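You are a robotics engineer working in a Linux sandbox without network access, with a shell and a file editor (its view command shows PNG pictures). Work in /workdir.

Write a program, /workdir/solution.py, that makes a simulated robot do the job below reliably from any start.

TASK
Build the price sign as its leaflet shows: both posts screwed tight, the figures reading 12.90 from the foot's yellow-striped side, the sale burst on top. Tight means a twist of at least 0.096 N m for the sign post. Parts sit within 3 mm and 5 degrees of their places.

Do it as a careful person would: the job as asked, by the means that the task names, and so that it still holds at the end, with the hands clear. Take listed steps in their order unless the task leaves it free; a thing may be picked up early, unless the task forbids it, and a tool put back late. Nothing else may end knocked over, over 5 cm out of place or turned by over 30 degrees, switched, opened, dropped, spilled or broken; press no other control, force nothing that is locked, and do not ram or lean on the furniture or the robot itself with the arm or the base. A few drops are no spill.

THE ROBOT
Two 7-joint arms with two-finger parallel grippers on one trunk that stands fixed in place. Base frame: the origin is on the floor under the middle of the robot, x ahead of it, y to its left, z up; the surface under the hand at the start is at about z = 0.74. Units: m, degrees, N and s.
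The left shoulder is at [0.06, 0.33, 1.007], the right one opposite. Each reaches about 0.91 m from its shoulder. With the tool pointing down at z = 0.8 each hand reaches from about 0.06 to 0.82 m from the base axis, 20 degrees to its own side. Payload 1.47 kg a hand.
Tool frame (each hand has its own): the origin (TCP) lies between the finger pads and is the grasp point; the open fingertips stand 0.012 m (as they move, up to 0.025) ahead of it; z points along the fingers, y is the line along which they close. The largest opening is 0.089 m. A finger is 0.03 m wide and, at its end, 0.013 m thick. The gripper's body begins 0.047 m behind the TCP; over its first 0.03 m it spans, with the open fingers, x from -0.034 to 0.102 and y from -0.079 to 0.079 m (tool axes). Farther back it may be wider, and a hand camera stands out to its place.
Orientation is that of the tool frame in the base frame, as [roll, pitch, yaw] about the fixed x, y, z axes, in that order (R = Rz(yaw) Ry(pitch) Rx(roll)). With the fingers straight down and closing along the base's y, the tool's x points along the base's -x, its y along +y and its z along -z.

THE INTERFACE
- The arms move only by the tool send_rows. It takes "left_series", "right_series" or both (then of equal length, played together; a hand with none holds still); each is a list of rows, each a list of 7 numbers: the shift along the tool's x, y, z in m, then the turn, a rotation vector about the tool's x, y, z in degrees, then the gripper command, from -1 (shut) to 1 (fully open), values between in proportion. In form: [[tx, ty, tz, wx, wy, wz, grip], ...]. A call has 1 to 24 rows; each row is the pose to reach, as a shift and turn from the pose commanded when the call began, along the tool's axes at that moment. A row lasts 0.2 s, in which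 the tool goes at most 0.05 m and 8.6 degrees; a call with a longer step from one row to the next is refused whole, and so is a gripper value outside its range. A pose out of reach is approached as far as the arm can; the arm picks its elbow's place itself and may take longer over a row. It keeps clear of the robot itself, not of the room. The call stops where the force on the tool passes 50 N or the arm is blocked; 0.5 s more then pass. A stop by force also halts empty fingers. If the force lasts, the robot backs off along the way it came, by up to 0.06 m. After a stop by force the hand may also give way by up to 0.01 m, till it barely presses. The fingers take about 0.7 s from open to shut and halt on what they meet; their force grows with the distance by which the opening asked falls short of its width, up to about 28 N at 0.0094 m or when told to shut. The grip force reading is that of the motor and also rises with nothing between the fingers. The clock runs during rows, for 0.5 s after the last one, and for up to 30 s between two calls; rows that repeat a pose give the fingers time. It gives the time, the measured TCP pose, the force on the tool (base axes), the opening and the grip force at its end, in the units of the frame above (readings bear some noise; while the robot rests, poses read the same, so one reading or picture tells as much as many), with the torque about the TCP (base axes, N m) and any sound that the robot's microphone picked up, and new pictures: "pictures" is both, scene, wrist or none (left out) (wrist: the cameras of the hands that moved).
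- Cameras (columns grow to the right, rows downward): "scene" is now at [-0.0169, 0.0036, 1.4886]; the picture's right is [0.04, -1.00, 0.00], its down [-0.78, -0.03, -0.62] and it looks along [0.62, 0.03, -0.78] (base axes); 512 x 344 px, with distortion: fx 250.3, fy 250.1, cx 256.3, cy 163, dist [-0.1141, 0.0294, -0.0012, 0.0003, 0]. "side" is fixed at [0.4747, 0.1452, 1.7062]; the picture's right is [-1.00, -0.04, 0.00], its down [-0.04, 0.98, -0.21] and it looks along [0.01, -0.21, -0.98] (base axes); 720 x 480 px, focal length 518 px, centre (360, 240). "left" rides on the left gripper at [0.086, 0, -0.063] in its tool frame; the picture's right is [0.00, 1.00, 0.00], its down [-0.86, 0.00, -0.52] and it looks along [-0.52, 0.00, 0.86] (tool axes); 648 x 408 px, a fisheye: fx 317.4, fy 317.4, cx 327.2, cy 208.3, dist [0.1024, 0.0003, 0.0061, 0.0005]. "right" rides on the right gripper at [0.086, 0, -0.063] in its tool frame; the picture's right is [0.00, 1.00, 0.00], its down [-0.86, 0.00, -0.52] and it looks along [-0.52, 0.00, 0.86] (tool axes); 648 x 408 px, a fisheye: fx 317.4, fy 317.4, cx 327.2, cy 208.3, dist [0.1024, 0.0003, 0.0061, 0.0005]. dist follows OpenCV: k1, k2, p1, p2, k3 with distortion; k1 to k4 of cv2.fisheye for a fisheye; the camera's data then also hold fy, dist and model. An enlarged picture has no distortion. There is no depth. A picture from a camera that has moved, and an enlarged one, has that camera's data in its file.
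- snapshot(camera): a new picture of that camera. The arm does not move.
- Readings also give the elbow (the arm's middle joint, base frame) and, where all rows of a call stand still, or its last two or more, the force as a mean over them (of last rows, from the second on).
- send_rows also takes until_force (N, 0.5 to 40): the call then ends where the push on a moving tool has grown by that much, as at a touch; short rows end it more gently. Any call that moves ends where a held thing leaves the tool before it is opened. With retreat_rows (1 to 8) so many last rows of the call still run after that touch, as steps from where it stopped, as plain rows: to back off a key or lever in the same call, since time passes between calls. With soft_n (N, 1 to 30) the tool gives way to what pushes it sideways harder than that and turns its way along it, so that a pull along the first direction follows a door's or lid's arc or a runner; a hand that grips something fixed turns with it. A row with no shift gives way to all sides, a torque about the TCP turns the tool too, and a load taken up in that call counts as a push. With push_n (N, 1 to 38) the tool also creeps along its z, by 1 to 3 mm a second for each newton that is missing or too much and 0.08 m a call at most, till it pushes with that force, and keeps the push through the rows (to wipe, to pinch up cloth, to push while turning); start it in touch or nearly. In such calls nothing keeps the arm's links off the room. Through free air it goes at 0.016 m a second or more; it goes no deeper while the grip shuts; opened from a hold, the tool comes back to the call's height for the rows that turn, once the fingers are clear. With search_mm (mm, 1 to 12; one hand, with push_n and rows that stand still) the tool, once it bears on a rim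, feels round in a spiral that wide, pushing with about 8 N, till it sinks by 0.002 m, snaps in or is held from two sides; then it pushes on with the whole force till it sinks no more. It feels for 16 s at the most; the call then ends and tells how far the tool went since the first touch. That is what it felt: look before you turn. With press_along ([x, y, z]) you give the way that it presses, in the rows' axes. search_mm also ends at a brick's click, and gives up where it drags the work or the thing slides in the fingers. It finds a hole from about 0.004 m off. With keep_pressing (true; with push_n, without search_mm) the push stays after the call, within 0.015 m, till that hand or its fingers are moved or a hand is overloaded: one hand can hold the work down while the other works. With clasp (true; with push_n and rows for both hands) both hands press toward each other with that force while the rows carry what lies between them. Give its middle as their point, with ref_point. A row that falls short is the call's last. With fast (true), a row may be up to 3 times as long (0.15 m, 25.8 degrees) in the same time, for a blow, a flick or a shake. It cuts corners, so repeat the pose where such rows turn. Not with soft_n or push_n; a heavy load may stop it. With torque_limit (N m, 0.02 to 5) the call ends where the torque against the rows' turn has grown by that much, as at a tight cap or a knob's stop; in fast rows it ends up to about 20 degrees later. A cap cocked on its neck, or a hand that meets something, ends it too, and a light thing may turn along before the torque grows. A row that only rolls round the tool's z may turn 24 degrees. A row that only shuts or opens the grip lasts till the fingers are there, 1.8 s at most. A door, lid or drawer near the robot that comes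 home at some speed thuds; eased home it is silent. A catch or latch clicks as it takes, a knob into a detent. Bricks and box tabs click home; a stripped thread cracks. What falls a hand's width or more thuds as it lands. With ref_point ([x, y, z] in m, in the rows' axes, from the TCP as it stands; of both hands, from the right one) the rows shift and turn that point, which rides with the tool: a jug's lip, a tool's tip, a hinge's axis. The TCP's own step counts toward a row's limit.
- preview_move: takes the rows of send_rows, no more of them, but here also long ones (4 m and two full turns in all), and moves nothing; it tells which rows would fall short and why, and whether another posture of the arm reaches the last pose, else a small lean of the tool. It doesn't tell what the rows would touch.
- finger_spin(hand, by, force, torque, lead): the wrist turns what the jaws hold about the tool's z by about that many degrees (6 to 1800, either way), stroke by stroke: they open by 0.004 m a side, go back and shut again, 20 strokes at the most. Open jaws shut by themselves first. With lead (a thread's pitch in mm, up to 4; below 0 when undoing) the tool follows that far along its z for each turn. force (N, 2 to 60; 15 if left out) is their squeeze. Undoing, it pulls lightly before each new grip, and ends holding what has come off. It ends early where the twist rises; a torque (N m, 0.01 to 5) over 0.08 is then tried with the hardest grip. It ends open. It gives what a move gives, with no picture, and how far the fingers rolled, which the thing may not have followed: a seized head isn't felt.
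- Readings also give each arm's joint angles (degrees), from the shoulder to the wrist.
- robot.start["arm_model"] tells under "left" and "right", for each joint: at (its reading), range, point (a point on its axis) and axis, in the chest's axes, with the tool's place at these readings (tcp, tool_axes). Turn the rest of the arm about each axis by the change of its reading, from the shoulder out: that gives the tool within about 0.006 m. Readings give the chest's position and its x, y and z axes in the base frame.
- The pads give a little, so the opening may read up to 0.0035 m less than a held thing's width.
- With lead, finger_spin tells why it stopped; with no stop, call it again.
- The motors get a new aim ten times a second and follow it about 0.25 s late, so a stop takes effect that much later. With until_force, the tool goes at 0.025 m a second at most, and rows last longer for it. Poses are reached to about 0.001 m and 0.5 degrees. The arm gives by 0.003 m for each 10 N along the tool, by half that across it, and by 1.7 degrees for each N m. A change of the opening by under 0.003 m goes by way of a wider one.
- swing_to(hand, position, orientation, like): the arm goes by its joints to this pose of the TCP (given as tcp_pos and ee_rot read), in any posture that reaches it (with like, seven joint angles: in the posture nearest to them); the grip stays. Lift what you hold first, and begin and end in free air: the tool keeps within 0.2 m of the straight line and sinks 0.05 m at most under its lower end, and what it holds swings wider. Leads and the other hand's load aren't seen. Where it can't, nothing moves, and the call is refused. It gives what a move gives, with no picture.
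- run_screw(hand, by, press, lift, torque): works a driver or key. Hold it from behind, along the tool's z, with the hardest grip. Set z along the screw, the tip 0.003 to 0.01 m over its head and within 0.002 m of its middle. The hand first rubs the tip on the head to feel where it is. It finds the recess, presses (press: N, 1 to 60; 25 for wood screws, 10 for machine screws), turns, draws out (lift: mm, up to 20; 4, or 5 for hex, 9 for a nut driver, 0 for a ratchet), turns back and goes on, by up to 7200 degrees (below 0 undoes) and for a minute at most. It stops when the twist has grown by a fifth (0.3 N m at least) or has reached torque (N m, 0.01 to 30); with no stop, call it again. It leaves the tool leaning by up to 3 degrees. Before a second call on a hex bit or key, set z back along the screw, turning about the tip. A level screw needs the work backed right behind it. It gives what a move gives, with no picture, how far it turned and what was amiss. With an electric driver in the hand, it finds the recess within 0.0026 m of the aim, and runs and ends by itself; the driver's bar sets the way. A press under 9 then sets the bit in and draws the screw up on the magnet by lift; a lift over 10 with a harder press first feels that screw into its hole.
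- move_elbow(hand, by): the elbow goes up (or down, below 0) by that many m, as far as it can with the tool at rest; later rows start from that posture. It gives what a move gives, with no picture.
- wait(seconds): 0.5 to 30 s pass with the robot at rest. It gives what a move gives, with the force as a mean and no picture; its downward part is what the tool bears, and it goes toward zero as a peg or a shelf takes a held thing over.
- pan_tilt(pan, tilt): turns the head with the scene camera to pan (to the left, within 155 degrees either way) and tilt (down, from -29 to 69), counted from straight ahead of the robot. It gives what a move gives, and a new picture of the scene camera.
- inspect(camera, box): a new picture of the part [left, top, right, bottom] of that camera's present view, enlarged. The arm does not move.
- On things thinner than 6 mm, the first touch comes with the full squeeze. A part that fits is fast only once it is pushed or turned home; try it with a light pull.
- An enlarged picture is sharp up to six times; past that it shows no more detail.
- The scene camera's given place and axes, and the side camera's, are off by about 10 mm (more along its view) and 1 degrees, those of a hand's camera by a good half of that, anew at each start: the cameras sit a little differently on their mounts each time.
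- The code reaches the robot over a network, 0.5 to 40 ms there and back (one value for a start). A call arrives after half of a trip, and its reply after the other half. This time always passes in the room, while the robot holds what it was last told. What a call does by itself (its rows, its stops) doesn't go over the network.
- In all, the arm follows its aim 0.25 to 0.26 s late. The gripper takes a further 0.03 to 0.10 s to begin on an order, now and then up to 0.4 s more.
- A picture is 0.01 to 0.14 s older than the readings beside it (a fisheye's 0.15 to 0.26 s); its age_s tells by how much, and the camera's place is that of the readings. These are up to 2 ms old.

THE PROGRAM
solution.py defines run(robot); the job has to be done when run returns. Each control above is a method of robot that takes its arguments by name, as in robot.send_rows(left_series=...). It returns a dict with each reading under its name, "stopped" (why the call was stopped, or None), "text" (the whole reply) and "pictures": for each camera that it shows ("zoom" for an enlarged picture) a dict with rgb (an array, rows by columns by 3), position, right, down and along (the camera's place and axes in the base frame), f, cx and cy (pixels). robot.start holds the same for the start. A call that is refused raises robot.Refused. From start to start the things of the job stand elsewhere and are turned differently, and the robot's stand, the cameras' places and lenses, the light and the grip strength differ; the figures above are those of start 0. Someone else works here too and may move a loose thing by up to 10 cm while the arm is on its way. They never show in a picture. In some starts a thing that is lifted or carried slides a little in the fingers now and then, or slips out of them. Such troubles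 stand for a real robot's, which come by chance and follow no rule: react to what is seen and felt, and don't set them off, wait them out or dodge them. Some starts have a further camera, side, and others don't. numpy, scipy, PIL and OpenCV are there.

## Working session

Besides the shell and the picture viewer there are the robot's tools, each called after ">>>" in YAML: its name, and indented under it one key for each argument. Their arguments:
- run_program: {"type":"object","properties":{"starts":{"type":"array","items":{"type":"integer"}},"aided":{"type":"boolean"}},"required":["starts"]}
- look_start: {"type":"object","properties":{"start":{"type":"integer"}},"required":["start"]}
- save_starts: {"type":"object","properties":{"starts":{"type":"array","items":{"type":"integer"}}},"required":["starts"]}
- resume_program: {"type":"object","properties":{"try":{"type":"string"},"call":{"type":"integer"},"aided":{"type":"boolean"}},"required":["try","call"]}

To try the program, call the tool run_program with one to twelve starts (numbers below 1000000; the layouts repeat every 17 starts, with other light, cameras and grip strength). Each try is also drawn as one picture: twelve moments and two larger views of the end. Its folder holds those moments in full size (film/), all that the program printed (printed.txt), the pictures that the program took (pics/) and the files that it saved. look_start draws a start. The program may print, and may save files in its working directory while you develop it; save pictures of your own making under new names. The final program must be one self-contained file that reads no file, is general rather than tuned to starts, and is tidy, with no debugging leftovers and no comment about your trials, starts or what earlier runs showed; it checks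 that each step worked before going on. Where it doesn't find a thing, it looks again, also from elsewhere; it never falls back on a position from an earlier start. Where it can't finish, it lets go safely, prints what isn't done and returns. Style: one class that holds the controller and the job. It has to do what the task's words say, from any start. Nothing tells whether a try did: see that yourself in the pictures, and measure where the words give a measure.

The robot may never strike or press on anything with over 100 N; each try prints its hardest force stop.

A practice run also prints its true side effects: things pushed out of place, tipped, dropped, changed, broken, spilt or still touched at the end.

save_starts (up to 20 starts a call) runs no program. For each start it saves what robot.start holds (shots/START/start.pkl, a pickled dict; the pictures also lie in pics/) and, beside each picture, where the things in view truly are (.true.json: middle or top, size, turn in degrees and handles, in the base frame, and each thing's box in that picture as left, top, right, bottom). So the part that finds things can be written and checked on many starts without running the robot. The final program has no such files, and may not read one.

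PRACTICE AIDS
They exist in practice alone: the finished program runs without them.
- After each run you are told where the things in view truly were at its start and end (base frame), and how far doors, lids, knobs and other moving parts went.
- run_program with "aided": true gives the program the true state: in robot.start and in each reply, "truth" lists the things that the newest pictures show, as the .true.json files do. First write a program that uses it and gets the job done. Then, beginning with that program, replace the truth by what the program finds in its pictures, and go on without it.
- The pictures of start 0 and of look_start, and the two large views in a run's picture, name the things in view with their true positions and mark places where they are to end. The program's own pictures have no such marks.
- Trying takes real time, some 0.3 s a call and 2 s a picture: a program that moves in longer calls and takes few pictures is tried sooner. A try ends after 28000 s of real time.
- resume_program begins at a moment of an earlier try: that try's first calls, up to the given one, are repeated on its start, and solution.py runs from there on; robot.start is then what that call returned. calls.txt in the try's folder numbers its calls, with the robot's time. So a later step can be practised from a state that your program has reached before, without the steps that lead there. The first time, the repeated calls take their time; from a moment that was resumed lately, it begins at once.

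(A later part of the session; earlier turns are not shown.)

```bash
cd /workdir && ls && wc -l geo.py see.py ctl.py eye.py job.py devjob.py juggle.py && cat geo.py
```

```text
__pycache__
aid.py
core.py
ctl.py
dev.py
devjob.py
devx.py
dv.py
ed.py
eye.py
feas.py
geo.py
jg.sh
job.py
juggle.py
lg.sh
mont.py
my
old
pics
rp.py
runs
see.py
shots
show.py
solution.py
start0
t1.py
vis.py
  294 geo.py
  221 see.py
  169 ctl.py
  279 eye.py
  348 job.py
  103 devjob.py
   43 juggle.py
 1457 total
"""Builds the price sign: two posts, the rail, the figures 12.90 and the sale burst."""
from itertools import product

import cv2
import numpy as np
from scipy.optimize import linear_sum_assignment
from scipy.spatial.transform import Rotation

TABLE = 0.74
FULL_OPENING = 0.089
FINGERTIP = 0.025
HANDS = ("left", "right")


class Record:
    """A few named values."""

    def __init__(self, **values):
        self.__dict__.update(values)


class Mishap(Exception):
    """A step went wrong; it can be tried again."""


class Unfinished(Exception):
    """The job cannot go on."""


# Poses are 4 x 4 matrices; lengths are in metres and angles in degrees.

inverse = np.linalg.inv


def shift(x=0.0, y=0.0, z=0.0):
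    pose = np.eye(4)
    pose[:3, 3] = x, y, z
    return pose


def turn(x=0.0, y=0.0, z=0.0):
    pose = np.eye(4)
    pose[:3, :3] = Rotation.from_rotvec([x, y, z], degrees=True).as_matrix()
    return pose


def apply(pose, points):
    return np.asarray(points) @ pose[:3, :3].T + pose[:3, 3]


def turn_of(pose):
    return Rotation.from_matrix(pose[:3, :3]).as_rotvec(degrees=True)


def yaw_of(pose):
    return np.degrees(np.arctan2(pose[1, 0], pose[0, 0]))


def gap(first, second):
    """Distance and angle between two poses."""
    step = inverse(first) @ second
    return np.linalg.norm(step[:3, 3]), np.linalg.norm(turn_of(step))


def unit(vectors):
    return vectors / np.linalg.norm(vectors, axis=-1, keepdims=True)


def ramp(value, low, high):
    return np.clip((value - low) / (high - low), 0, 1)


def between(start, goal, step):
    """Poses on the straight way to the goal, at most a row apart."""
    way, swing = goal[:3, 3] - start[:3, 3], turn_of(inverse(start) @ goal)
    count = int(np.ceil(max(1, np.linalg.norm(way) / step, np.linalg.norm(swing) / 7)))
    return [shift(*way * t) @ start @ turn(*swing * t) for t in np.arange(1, count + 1) / count]


def hand_pose(point, azimuth, lean=0.0):
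    """Fingers down at the point, the camera towards the azimuth, the body leaning to that side."""
    return shift(*point) @ turn(z=azimuth) @ turn(x=180) @ turn(y=-lean)


HAND_CAMERA = shift(0.086, 0, -0.063) @ turn(y=-31.1) @ turn(z=90)


def view_pose(point, azimuth, elevation, distance):
    """The tool pose at which the hand's camera looks at the point."""
    pose = hand_pose(point, azimuth, 58.9 - elevation)
    camera = pose @ HAND_CAMERA
    return shift(*(point - camera[:3, 2] * distance - camera[:3, 3])) @ pose


def hand_spheres(opening):
    """Balls (x, y, z, radius) in the tool frame that fill the fingers, and the rest of the hand."""
    tip = FINGERTIP - 0.013 * ramp(opening, 0.04, FULL_OPENING) ** 2
    finger = [(0.0125, 0.003, 0.003, 0.003), (0.0125, 0.003, 0.012, 0.003), (0.0125, 0.003, 0.025, 0.003),
              (0.009, 0.007, 0.017, 0.007), (0.009, 0.007, 0.032, 0.007), (0.007, 0.01, 0.047, 0.009)]
    fingers = [(i * x, j * (opening / 2 + y), tip - z, r) for x, y, z, r in finger for i in (-1, 0, 1) for j in (-1, 1)]
    halves = [(0, opening / 2 + 0.022, tip - 0.063, 0.011), (0, 0.072, -0.056, 0.012), (0, 0.076, -0.072, 0.013),
              (0.012, 0.034, -0.064, 0.019), (-0.012, 0.034, -0.064, 0.019), (0, 0.018, -0.1, 0.037)]
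    body = [(x, j * y, z, r) for x, y, z, r in halves for j in (-1, 1)]
    body += [(0.012, 0, -0.064, 0.019), (-0.012, 0, -0.064, 0.019), (-0.04, 0, -0.103, 0.028), (0.09, 0, -0.08, 0.027),
             (0.055, 0, -0.105, 0.015), (0, 0, -0.155, 0.055), (0, 0, -0.21, 0.06)]
    return np.array(fingers), np.array(body)


def arm_chain(arm, angles):
    """For each set of joint angles: the joints' points, their axes and the tool pose."""
    rotation, offset = np.tile(np.eye(3), (len(angles), 1, 1)), np.zeros((len(angles), 3))
    points, axes = [], []
    for point, axis, change in zip(arm.points, arm.axes, np.radians(angles - arm.at).T):
        points.append(rotation @ point + offset)
        axes.append(rotation @ axis)
        rotation = rotation @ Rotation.from_rotvec(change[:, None] * axis).as_matrix()
        offset = points[-1] - rotation @ point
    tool = np.tile(np.eye(4), (len(angles), 1, 1))
    tool[:, :3, :3], tool[:, :3, 3] = rotation @ arm.tool, rotation @ arm.tcp + offset
    return np.stack(points, 1), np.stack(axes, 1), tool


def arm_solve(arm, poses):
    """Joint angles with the elbow up for each tool pose, and the degrees left to the nearest limit."""
    goal, goal_z = poses[:, :3, 3], poses[:, :3, 2]
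    way = goal - 0.25 * goal_z - arm.points[0]
    angles = np.tile([0.0, 25.0, -20.0, 95.0, 0.0, 70.0, 0.0], (len(poses), 1))
    angles[:, 0] = arm.axes[0][2] * np.degrees(np.arctan2(way[:, 1], way[:, 0])) + 20
    free = [0, 1, 3, 4, 5]
    for _ in range(16):
        points, axes, tool = arm_chain(arm, angles)
        tcp, z = tool[:, :3, 3], tool[:, :3, 2]
        error = np.hstack([goal - tcp, 0.2 * (goal_z - z)])
        slope = np.dstack([np.cross(axes, tcp[:, None] - points), 0.2 * np.cross(axes, z[:, None])])[:, free]
        step = np.linalg.solve(slope @ slope.transpose(0, 2, 1) + 2e-4 * np.eye(5), slope @ error[..., None])[..., 0]
        angles[:, free] += np.degrees(step / np.maximum(1, np.abs(step).max(1, keepdims=True) / 0.35))
        angles[:, 3] = np.maximum(angles[:, 3], 30)
    x, goal_x = tool[:, :3, 0], poses[:, :3, 0]
    angles[:, 6] = np.degrees(np.arctan2((np.cross(x, goal_x) * axes[:, 6]).sum(1), (x * goal_x).sum(1)))
    spare = np.minimum(np.minimum(angles - arm.range[:, 0], arm.range[:, 1] - angles).min(1) - 8, angles[:, 3] - 38)
    return angles, np.where(np.abs(error).max(1) < 1e-3, spare, -1)


# The things. Each has its origin under its middle, x along its width and its front towards -y.

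def block(length, width, bottom, top, x=0.0, y=0.0):
    return np.array([(x + i * length / 2, y + j * width / 2, z) for i in (-1, 1) for j in (-1, 1) for z in (bottom, top)])


def rod(radius, bottom, top, x=0.0):
    return np.array([(x + radius * np.cos(a), radius * np.sin(a), z) for a in np.radians(range(0, 360, 30)) for z in (bottom, top)])


def star():
    """The burst's head: its core and its twelve spikes."""
    angles = np.radians(range(0, 360, 15))
    reach = np.tile([1, 0.76], 12)
    rim = np.c_[0.056 * reach * np.cos(angles), 0.0952 + 0.0338 * reach * np.sin(angles)]
    pieces = [rim[1::2]] + [rim[[i - 1, i, i + 1]] for i in range(0, 24, 2)]
    return [np.array([(x, y, z) for x, z in piece for y in (-0.002, 0.002)]) for piece in pieces]


def pinch(tip, azimuth, lean):
    """A grasp with the fingertips at that point of the part."""
    return hand_pose(tip, azimuth, lean) @ shift(z=-FINGERTIP)


def side_grasps(azimuth, heights, beyond, width, leans, frame=np.eye(4)):
    """Slanting grasps for a part that has fallen over; the fingertips' corners reach so far beyond its middle."""
    grasps = []
    for side, height, lean, sign in product((azimuth, azimuth + 180), heights, leans, (-1, 1)):
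        corner = 0.0125 * abs(np.cos(np.radians(lean))) + 0.003 * (1 - np.sin(np.radians(lean)))
        tip = apply(turn(z=side), (sign * (corner - beyond), 0, height))
        grasps.append(Record(pose=frame @ pinch(tip, side, sign * lean), width=width, opening=width + 0.008, firm=False))
    return grasps


def top_grasps(poses, width, firm=True):
    return [Record(pose=pose, width=width, opening=width + (0.016 if firm else 0.01), firm=firm) for pose in poses]


def kind_of(name, solids, looks, attitudes=(np.eye(4),), **traits):
    """A kind of thing: the convex solids it fills, those that show in each tint, and the ways it can stand or lie."""
    corners = np.vstack(solids)
    middle = (corners.min(0) + corners.max(0)) / 2
    return Record(**dict(dict(shade=-1.0, fallen_looks=looks, play=0.0, flips=[turn(z=0), turn(z=180)], grasps=[]), **traits),
                  name=name, solids=solids, looks=looks, corners=corners, middle=middle,
                  radius=np.linalg.norm(corners - middle, axis=1).max(),
                  boxes=np.array([(solid.min(0), solid.max(0)) for solid in solids]),
                  attitudes=[shift(*-apply(way, middle)[:2], -apply(way, corners)[:, 2].min()) @ way for way in attitudes])


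def looks_of(kind, pose):
    return kind.looks if pose[2, 2] > 0.7 else kind.fallen_looks


def middle_of(thing):
    return apply(thing.pose, thing.kind.middle)


STUDS = (-0.06, 0.06)
SOCKETS = dict(zip("1290", (-0.0787, -0.034, 0.034, 0.0787)))
PEGS = (-0.04, 0.04)
RACK_SLOTS = 0.067 * (np.arange(6) - 2.5)
FOOT_TOP, POST_BODY, THREAD, SOCKET_FLOOR, HOLDER_FLOOR = 0.017, 0.07, 0.004, 0.015, 0.008
FOOT_TRAIL = 0.135
HOVER = 0.03
RAISING = (40, 50, 60, 70, 80)
UPRIGHT, FLAT = np.eye(4), turn(x=90)

FOOT = kind_of(
    "foot", [block(0.199, 0.09, 0, 0.016)] + [block(0.008, 0.008, 0, 0.029, x) for x in STUDS],
    dict(dark=[block(0.199, 0.0776, 0, 0.016, y=0.0058)],
         yellow=[block(0.184, 0.012, 0.016, 0.0165, y=-0.039), block(0.184, 0.0003, 0.0075, 0.0165, y=-0.045)]),
    shade=0.006, flips=[UPRIGHT])

POST_SOLIDS = [rod(0.01, 0, POST_BODY), rod(0.004, POST_BODY, 0.083)]
POST = kind_of(
    "post", POST_SOLIDS, dict(pale=[rod(0.01, POST_BODY - 0.0004, POST_BODY)]), (UPRIGHT, turn(y=90)),
    fallen_looks=dict(pale=POST_SOLIDS), depth=0.012, turns=range(0, 360, 30),
    grasps=top_grasps([pinch((0, 0, 0.02), a, 0) for a in range(0, 360, 30)], 0.02)
    + side_grasps(0, [0.038], 0.008, 0.02, RAISING) + side_grasps(0, [0.012, 0.035, 0.058], 0.003, 0.02, (60, 90, 120)))

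RAIL_SOLIDS = [block(0.2035, 0.0216, 0, 0.017), block(0.0193, 0.0113, 0.017, 0.039)]
RAIL_SOLIDS += [block(0.0425, 0.0112, 0.017, 0.0295, x) for x in SOCKETS.values()]
RAIL = kind_of(
    "rail", RAIL_SOLIDS, dict(red=RAIL_SOLIDS), (UPRIGHT, FLAT), depth=0.013, turns=(0, 180),
    grasps=top_grasps([pinch((0, 0, 0.019 + 0.016 * abs(np.sin(np.radians(lean)))), a, lean)
                       for a in (0, 180) for lean in (0, 12, -12, -24, -36)], 0.0115)
    + top_grasps([pinch((x, 0, 0.019), a, 0) for x in (-0.034, 0.034) for a in (0, 180)], 0.0112, firm=False))

TILE_SOLIDS = [block(0.036, 0.0045, 0, 0.056)]
TILE = kind_of(
    "tile", TILE_SOLIDS, dict(pale=TILE_SOLIDS), (UPRIGHT, FLAT, turn(y=90)), depth=0.015, turns=(0,), play=2.0,
    flips=[turn(z=a) @ way for a in (0, 180) for way in (UPRIGHT, shift(z=0.056) @ turn(y=180))],
    grasps=top_grasps([pinch((0, 0, 0.0185 + abs(lean) / 4000), a, lean) for a in (0, 180) for lean in (0, 12, -12, 24, -24, -36)], 0.0045)
    + top_grasps([pinch((0, 0, 0.031), a, lean) @ shift(z=0.006) for a in (0, 180) for lean in (-130, -90, -50, 50, 90, 130)], 0.0045, firm=False)
    + side_grasps(90, [0.033], 0.0018, 0.036, RAISING) + side_grasps(90, [0.023], 0.0018, 0.036, (120, 130, 140))
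    + side_grasps(90, [0.008, 0.028, 0.048], 0.0012, 0.036, [90])
    + side_grasps(90, [0], 0.0012, 0.056, (45, 65, 90, 115, 135), shift(z=0.028) @ turn(y=90)))

BURST_SOLIDS = [block(0.012, 0.004, 0, 0.07)] + star()
BURST = kind_of(
    "burst", BURST_SOLIDS, dict(yellow=BURST_SOLIDS), (UPRIGHT, FLAT), depth=0.025, turns=(0, 180), play=2.5,
    grasps=top_grasps([pinch((0, 0, 0.094), a, lean) @ shift(z=0.02 - abs(lean) / 2000)
                       for a in (0, 180) for lean in (0, 15, -15, -30, -40, -50, -60)], 0.004)
    + side_grasps(90, [0.045], 0.0016, 0.012, RAISING + (90, 105, 120, 135)) + side_grasps(90, [0.025], 0.0012, 0.012, (90, 120)))

RACK = kind_of("tile rack", [block(0.41, 0.03, 0, HOLDER_FLOOR)] + [block(0.044, 0.013, 0, 0.023, x) for x in RACK_SLOTS], {})
HOLDER = kind_of("post holder", [block(0.13, 0.05, 0, HOLDER_FLOOR)] + [block(0.008, 0.008, 0, 0.02, x) for x in PEGS], {})
STAND = kind_of("burst stand", [block(0.06, 0.04, 0, HOLDER_FLOOR), block(0.026, 0.018, 0, 0.034)], {})
RACKED_TILES = [block(0.036, 0.0045, 0.02, 0.064, x) for x in RACK_SLOTS]
PEGGED_POSTS = [solid + (x, 0, HOLDER_FLOOR) for solid in POST_SOLIDS for x in PEGS]
STANDING_BURST = [solid + (0, 0, HOLDER_FLOOR) for solid in BURST_SOLIDS]
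FULL_RACK = kind_of("row of tiles", RACK.solids + RACKED_TILES, dict(pale=RACKED_TILES))
FULL_HOLDER = kind_of("pair of posts", HOLDER.solids + PEGGED_POSTS, dict(pale=[rod(0.01, 0.0776, 0.078, x) for x in PEGS]))
FULL_STAND = kind_of("burst in its stand", STAND.solids + STANDING_BURST, dict(yellow=STANDING_BURST), play=BURST.play)
LEAFLET = kind_of("leaflet", [block(length, 0.02, -0.01, 0.3, y=0.01) for length in (0.43, 1.4)],
                  dict(pale=[block(0.42, 0, 0, 0.03)], ink=[block(0.135, 0, 0.03, 0.092, 0.125)]), flips=[UPRIGHT])
LEAFLET.attitudes = [turn(x=-27)]

# The centre lines of the printed figures, in millimetres across and up the tile.
STROKES = {
    "0": [(0, 49), (5, 47), (8, 41), (8, 29), (5, 23), (0, 21), (-5, 23), (-8, 29), (-8, 41), (-5, 47), (0, 49)],
    "1": [(-5, 44), (1, 49), (1, 21)],
    "2": [(-7, 44), (-4, 48), (0, 49), (5, 47), (7, 42), (5, 36), (-8, 21), (8, 21)],
    "5": [(7, 49), (-6, 49), (-7, 37), (0, 39), (6, 36), (8, 30), (5, 23), (0, 21), (-7, 24)],
    "7": [(-8, 49), (8, 49), (-2, 21)],
    "9": [(8, 41), (5, 35), (0, 33), (-5, 35), (-8, 41), (-5, 47), (0, 49), (5, 47), (8, 41), (8, 28), (5, 23), (0, 21), (-6, 24)],
}


def sits(kind, pose, place):
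    """Whether a part with this measured pose is in that place."""
    step = inverse(place) @ pose
    angle = np.degrees(np.arccos(min(1, step[2, 2]))) if kind is POST else np.linalg.norm(turn_of(step))
    return np.hypot(*step[:2, 3]) < 0.004 and abs(apply(step, kind.middle)[2] - kind.middle[2]) < 0.0035 and angle < 6


def unrolled(pose):
    """A fallen post's pose with its y axis level."""
    return pose if pose[2, 2] > 0.7 else pose @ turn(z=np.degrees(np.arctan2(pose[2, 1], pose[2, 0])))


def levelled(kind, pose):
    """The pose set level on the table, a holder's plate or the foot, if it nearly is so."""
    axis = pose[:3, np.argmax(np.abs(pose[2, :3]))]
    middle = apply(pose, kind.middle)
    level = shift(*middle) @ turn(*np.degrees(np.cross(axis * np.sign(axis[2]), (0, 0, 1)))) @ shift(*-middle) @ pose
    for height in (0, HOLDER_FLOOR, 0.016):
        resting = shift(z=TABLE + height - apply(level, kind.corners)[:, 2].min()) @ level
        if np.linalg.norm(apply(resting, kind.corners) - apply(pose, kind.corners), axis=1).max() < 0.005:
            return resting
    return None
```

```bash
cd /workdir && cat job.py
```

```text
from eye import *


class Job(Eyes):
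    # Planning

    def bare(self, points):
        """Which points lie over the table's plain wood, or over a part that stood on it at the start."""
        wood = cv2.morphologyEx(self.overview.tints["wood"], cv2.MORPH_CLOSE, cv2.getStructuringElement(cv2.MORPH_ELLIPSE, (21, 21)))
        return sample(wood, project(self.overview, points * (1, 1, 0) + (0, 0, TABLE))) > 0.5

    def table_rests(self, part, attitude, count):
        """Poses in which the part has room on the bare table."""
        spots = np.array([shift(x, y, TABLE) for x, y in product(np.arange(0.3, 0.76, 0.02), np.arange(-0.36, 0.37, 0.02))])
        spots = spots[(self.distances(spots[:, :3, 3], [part], table=False) > 0.04) & self.bare(spots[:, :3, 3])[:, 0]]
        poses = (spots[:, None] @ np.array([turn(z=yaw_of(self.rack.pose) + a) @ attitude for a in range(0, 360, 30)])).reshape(-1, 4, 4)
        low, high = part.kind.corners.min(0), part.kind.corners.max(0)
        marks = np.array(list(product(*(np.linspace(a, b, int((b - a) / 0.025) + 2) for a, b in zip(low, high)))))
        points = marks @ poses[:, :3, :3].transpose(0, 2, 1) + poses[:, None, :3, 3]
        room = self.distances(points, [part], table=False).min(1)
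        outward = points - points.mean(1, keepdims=True)
        fringe = points + 0.02 * outward / np.linalg.norm(outward[..., :2] + 1e-9, axis=2, keepdims=True)
        poses = poses[(room > 0.028) & self.bare(fringe).all(1)]
        return list(poses[np.random.default_rng(0).permutation(len(poses))[:count]])

    def rests(self, part):
        """Places where the part can be put down in order to take it anew, and whether each is a socket."""
        kind = part.kind
        berths = [berth @ turn(z=a) for berth in self.berths(part) for a in (kind.turns if kind is POST else (0, 180))]
        ways = [kind.attitudes[0]] if kind in (RAIL, POST) else []
        if part.pose[2, 2] < 0.7:
            ways += [kind.attitudes[1] @ turn(z=a) for a in (0, 180)]
        loose = [pose for way in ways for pose in self.table_rests(part, way, 150 if kind is RAIL else 24)]
        return [(pose, True) for pose in berths] + [(pose, False) for pose in loose]

    def grasp_costs(self, part, poses, grasps):
        """Cost, by pose of the part, hand and grasp, of holding it there and of lifting it clear."""
        tools = np.array(poses)[:, None] @ np.array([grasp.pose for grasp in grasps])
        costs = np.full((len(poses), len(HANDS), len(grasps)), np.inf)
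        lost, part.lost = part.lost, True
        for (index, hand), (opening, firm) in product(enumerate(HANDS), {(grasp.opening, grasp.firm) for grasp in grasps}):
            chosen = np.array([(grasp.opening, grasp.firm) == (opening, firm) for grasp in grasps]) & (tools[..., 2, 2] < -0.1)
            for rise in (0, part.kind.depth + HOVER):
                if chosen.any():
                    cost = self.strain(hand, shift(z=rise) @ tools[chosen], opening, margin=0 if firm else -0.0015)
                    costs[:, index][chosen] = cost + (costs[:, index][chosen] if rise else 0)
                    chosen[chosen] = np.isfinite(cost)
        part.lost = lost
        return costs + 4 * (1 - np.abs(tools[:, None, :, 2, 2])) + [0 if grasp.firm else 3 for grasp in grasps]

    def plan(self, part, relay=True, aside=False):
        """The cheapest first move towards the part's seat: straight there, or to a rest on the way."""
        kind = part.kind
        grasps = kind.grasps + ([Record(**vars(self.load), pose=self.load.grasp)] if self.load else [])
        takes = [part.pose]
        if kind is RAIL:
            takes += [part.pose @ shift(z=0.03) @ turn(x=a) @ shift(z=-0.028) for a in (-16, -8, 8, 16)]
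        take = self.grasp_costs(part, takes, grasps)
        take[1:] += 3
        if self.load:
            take[:] = np.inf
            take[0, HANDS.index(self.hand), -1] = 0
        goals = [(self.seat_of(part) @ turn(z=a), True) for a in kind.turns]
        costs = self.grasp_costs(part, [pose for pose, _ in goals], grasps) + [0 if grasp.firm else np.inf for grasp in grasps]
        final = not aside and np.isfinite(take.min(0) + costs.min(0)).any()
        if not final and relay and (rests := self.rests(part)):
            holding, onward = self.grasp_costs(part, [pose for pose, _ in rests], grasps), costs.min(0)
            if self.load:
                onward[:, -1] = np.inf
            for _ in range(3):
                goals, costs = rests, holding + (holding + onward).min((1, 2), keepdims=True) + 5
                onward = np.minimum(onward, costs.min(0))
        total = costs + take.min(0)
        goal, hand, grasp = np.unravel_index(total.argmin(), total.shape)
        return Record(cost=total.min(), hand=HANDS[hand], grasp=grasps[grasp], take=inverse(part.pose) @ takes[take[:, hand, grasp].argmin()],
                      goal=goals[goal][0], socket=goals[goal][1], final=final)

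    def spin_pose(self, hand, post):
        """Where the hand has room to turn a quarter each way round the seated post, and at what cost."""
        poses = np.array([self.seat_of(post) @ pinch((0, 0, 0.024), a, 0) for a in range(0, 360, 10)])
        costs = self.strain(hand, poses, 0.03, post)
        windows = np.max([np.roll(costs, k) for k in range(-9, 10)], 0) + costs
        return windows.min(), poses[windows.argmin()]

    def hardship(self, foot_pose):
        """How hard the posts and the burst would be to fit with the foot standing there."""
        before = [(thing, thing.pose) for thing in self.things]
        self.foot.pose = foot_pose
        cost = sum(min(self.spin_pose(hand, post)[0] for hand in HANDS) for post in self.posts)
        for part in self.steps[:-1]:
            part.pose = self.seat_of(part)
        if np.isfinite(cost):
            cost += self.plan(self.burst, relay=False).cost
        for thing, pose in before:
            thing.pose = pose
        return cost

    def stretch(self, foot_pose):
        """The larger of the studs' distances from the nearer shoulder."""
        return max(min(np.linalg.norm((apply(foot_pose, (x, 0, 0)) - arm.points[0])[:2]) for arm in self.arms.values()) for x in STUDS)

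    def pulls(self):
        """Ways to draw the foot along by a stud; it trails behind the hand like a cart."""
        rim = np.array([(x, y, 0.005) for x in np.linspace(-0.1, 0.1, 11) for y in np.linspace(-0.045, 0.045, 5)])

        def room(pose, *without):
            return self.distances(apply(pose, rim), (self.foot, *without), table=False).min()

        least = min(0.012, room(self.foot.pose) - 0.001)
        for stud, heading in product(STUDS, range(0, 360, 15)):
            way, pose, blocked = turn(z=heading)[:3, 0], self.foot.pose, False
            grips = np.array([hand_pose((0, 0, 0), heading + side) for side in (-90, 90)])
            for length in np.arange(0.015, 0.14, 0.015):
                swerve = np.degrees(0.015 * (way @ pose[:3, 1]) / FOOT_TRAIL) * np.sign(stud)
                pose = shift(*way * 0.015) @ pose @ shift(x=stud) @ turn(z=swerve) @ shift(x=-stud)
                if room(pose, self.rail) < least:
                    break
                blocked = blocked or room(pose) < least
                yield Record(stud=(stud, 0, FOOT_TOP + FINGERTIP + 0.002), way=way * length, grips=grips, pose=pose,
                             blocked=blocked, cost=10 * length + 1.5 * blocked + 200 * max(0, self.stretch(pose) - 0.68))

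    def best_pull(self):
        found = []
        for pull in sorted(self.pulls(), key=lambda pull: pull.cost):
            grips = shift(*apply(self.foot.pose, pull.stud)) @ pull.grips
            costs = np.array([self.strain(hand, grips, 0.03) + self.strain(hand, shift(*pull.way) @ grips, 0.008, self.foot)
                              for hand in HANDS])
            if np.isfinite(costs).any():
                hand, side = np.unravel_index(costs.argmin(), costs.shape)
                pull.hand, pull.grip = HANDS[hand], pull.grips[side]
                pull.cost += min(20, self.hardship(pull.pose))
                found.append(pull)
                if len(found) == 24:
                    break
        return min(found, key=lambda pull: pull.cost, default=None)

    # Handling the parts

    def grip(self, thing, grasp_at, width, opening):
        """Comes down on the thing and shuts the fingers on it; grasp_at gives the tool's pose for the thing as it stands."""
        self.jaws(opening)
        self.travel(shift(z=0.055) @ grasp_at())
        if thing in (self.foot, self.rail):
            self.confirm(thing)
        goal = grasp_at()
        self.settle(shift(z=0.03) @ goal)
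        if self.line(goal, 0.005, until_force=4):
            self.rise(0.001)
        else:
            self.settle(goal)
        if gap(self.tool(), goal)[0] > 0.005 or abs(self.jaws(0) - width) > 0.003:
            raise Mishap(f"the fingers missed the {thing.kind.name}")

    def take(self, part, move):
        self.grip(part, lambda: part.pose @ move.take @ move.grasp.pose, move.grasp.width, move.grasp.opening)
        self.load = Record(part=part, grasp=move.grasp.pose, width=move.grasp.width, opening=move.grasp.opening, firm=move.grasp.firm, misfit=False)
        self.rise(part.kind.depth + HOVER)

    def lower(self, part, move, place):
        """Lets the held part down into the place, feeling for the opening if it meets the rim; returns whether it is in."""
        goal = place @ self.load.grasp
        depth = part.kind.depth if move.socket else 0
        above, below = shift(z=depth + 0.003) @ goal, shift(z=-0.025) @ goal
        if not self.line(above, 0.005, until_force=3):
            self.settle(above)
            self.line(below, 0.002, until_force=3)
        if not move.socket:
            return True
        bottom = goal[2, 3] + THREAD * (part.kind is POST and move.final)
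        entered = bottom + 0.003 if part.kind is RAIL else above[2, 3] - 0.006
        if self.tool()[2, 3] > bottom + 0.002:
            self.line(below, 0.002, until_force=4)
        if self.tool()[2, 3] < entered:
            return True
        stopped = self.rows([self.tool()] * 2, push_n=6, search_mm=4, press_along=(-self.tool()[2, :3]).tolist())
        return self.tool()[2, 3] < entered or part.kind is not RAIL and "sank" in (stopped or "")

    def put(self, part, move):
        """Carries the held part to the move's goal and lets go of it there."""
        turned = inverse(self.seat_of(part)) @ move.goal
        hover = shift(z=part.kind.depth + HOVER)
        place = move.goal
        for twist in (0, 0.7, -0.7):
            self.travel(hover @ place @ self.load.grasp)
            if move.final:
                self.confirm(self.foot)
                if part.base is self.rail:
                    self.confirm(self.rail)
                place = self.seat_of(part) @ turned @ turn(z=twist)
            if part.kind is not POST:
                self.gauge()
            self.settle(hover @ place @ self.load.grasp)
            if self.lower(part, move, place):
                break
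            self.rise(part.kind.depth + HOVER)
        else:
            self.load.misfit = True
            raise Mishap(f"the {part.kind.name} does not go in")
        part.pose, opening, self.load = place, min(self.load.opening, self.load.width + 0.012), None
        self.jaws(opening)
        if part.kind is POST and move.final:
            self.screw(part)
        self.rise(0.06)

    def screw(self, post):
        """Turns the post, which stands between the open fingers, till it is tight."""
        pose = self.spin_pose(self.hand, post)[1]
        self.swing(shift(*self.tool()[:3, 3] - pose[:3, 3]) @ pose)
        for _ in range(2):
            stopped = self.call("finger_spin", hand=self.hand, by=1440, lead=1.25, torque=0.14)["stopped"]
            post.tight = "torque" in (stopped or "")
            if post.tight:
                break

    def tighten(self, post):
        """Screws in a post that stands loose on its stud."""
        self.use(min(HANDS, key=lambda hand: self.spin_pose(hand, post)[0]))
        self.grip(post, lambda: self.spin_pose(self.hand, post)[1], 0.02, 0.036)
        self.screw(post)
        self.rise(0.06)

    def at_seat(self, part):
        flips = [UPRIGHT] if part.kind is TILE else [UPRIGHT, shift(z=THREAD)] if part.kind is POST else part.kind.flips
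        return any(sits(part.kind, part.pose, self.seat_of(part) @ flip) for flip in flips)

    def check(self, part):
        """Measures the part and notes whether it is in its place in the sign."""
        self.locate(part)
        part.placed = self.at_seat(part) and (part.kind is not POST or part.tight)
        return part.placed

    def advance(self, part, aside=False):
        """Moves the part into its seat, or one step towards it."""
        if not self.load:
            if not part.lost:
                self.use(self.plan(part, aside=aside).hand)
            if self.check(part):
                return
            if part.kind is POST and self.at_seat(part):
                return self.tighten(part)
        move = self.plan(part, aside=aside)
        if np.isinf(move.cost):
            raise Unfinished(f"the {part.kind.name} cannot be brought to its place")
        self.use(move.hand)
        if not self.load:
            self.take(part, move)
        self.put(part, move)
        if move.final and not self.check(part):
            raise Mishap(f"the {part.kind.name} is not in its place")

    def draw_foot_near(self):
        """Draws the foot a step towards the robot if the arms could not work on it; returns whether it may stay."""
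        if self.hardship(self.foot.pose) < 6 and self.stretch(self.foot.pose) < 0.7:
            return True
        pull = self.best_pull()
        if pull is None:
            return True
        if pull.blocked:
            self.things.append(Record(kind=FOOT, pose=pull.pose, lost=False))
            try:
                self.advance(self.rail, aside=True)
            finally:
                self.things.pop()
            return False
        self.use(pull.hand)
        self.grip(self.foot, lambda: shift(*apply(self.foot.pose, pull.stud)) @ pull.grip, 0.008, 0.024)
        self.line(shift(*pull.way) @ self.tool(), 0.006)
        self.jaws(0.03)
        self.rise(0.05)
        self.foot.pose = pull.pose
        self.locate(self.foot)
        return False

    def review(self):
        """Measures the foot, and every part on the posts, anew."""
        self.locate(self.foot)
        for part in self.steps[len(self.posts):]:
            if part.placed:
                self.check(part)

    def set_down(self):
        """Lowers whatever is between the fingers till it touches something, and lets go of it."""
        self.load = None
        if self.opening[self.hand] == 0 and self.reading("gripper_width") > 0.003:
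            self.line(shift(z=-0.2) @ self.tool(), 0.005, until_force=2)
        self.jaws(self.reading("gripper_width") + 0.014)

    def recover(self):
        """After a mishap: gets the hand clear and sees how the sign stands."""
        if not self.load:
            self.set_down()
        self.rise(0.05)
        if self.steps:
            self.review()

    def lay_out(self):
        """Gives each part its seat, and lists the parts in the leaflet's order."""
        figures = [self.tiles[figure] for figure in SOCKETS]
        for post, x in zip(self.posts, STUDS):
            post.base, post.seat, post.tight = self.foot, shift(x, 0, FOOT_TOP), False
        self.rail.base, self.rail.seat = self.foot, shift(z=FOOT_TOP + POST_BODY)
        for part, x in zip(figures + [self.burst], [*SOCKETS.values(), 0]):
            part.base, part.seat = self.rail, shift(x, 0, SOCKET_FLOOR)
        self.steps = self.posts + [self.rail] + figures + [self.burst]

    def work(self):
        """Does the next thing that is to do; returns whether the sign is finished."""
        part = next((part for part in self.steps if not part.placed), None)
        if not self.steps:
            self.survey()
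            self.lay_out()
        elif self.load:
            held = self.load.part
            self.advance(held, aside=self.load.misfit or held is not part or not self.within_reach)
        elif not self.within_reach:
            self.within_reach = self.draw_foot_near()
        elif part:
            self.advance(part)
        else:
            self.review()
            return all(part.placed for part in self.steps)
        return False

    def build(self):
        """Works till the sign is finished, and starts afresh from what it sees after each mishap."""
        trouble = None
        for _ in range(60):
            try:
                if trouble:
                    self.recover()
                    trouble = None
                if self.work():
                    return
            except (Mishap, self.robot.Refused) as mishap:
                trouble = mishap
                self.log("MISHAP", mishap)
        raise Unfinished(trouble or "the parts do not stay in their places")

    def run(self):
        try:
            self.build()
            print("The sign is built.")
        except Unfinished as reason:
            missing = [f"{part.kind.name} {getattr(part, 'figure', '')}".strip() for part in self.steps if not part.placed]
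            print(f"Not done, because {reason}. Still to be fitted: {', '.join(missing) or 'everything'}.")
            self.set_down()
            self.rise(0.08)
        self.park()
```

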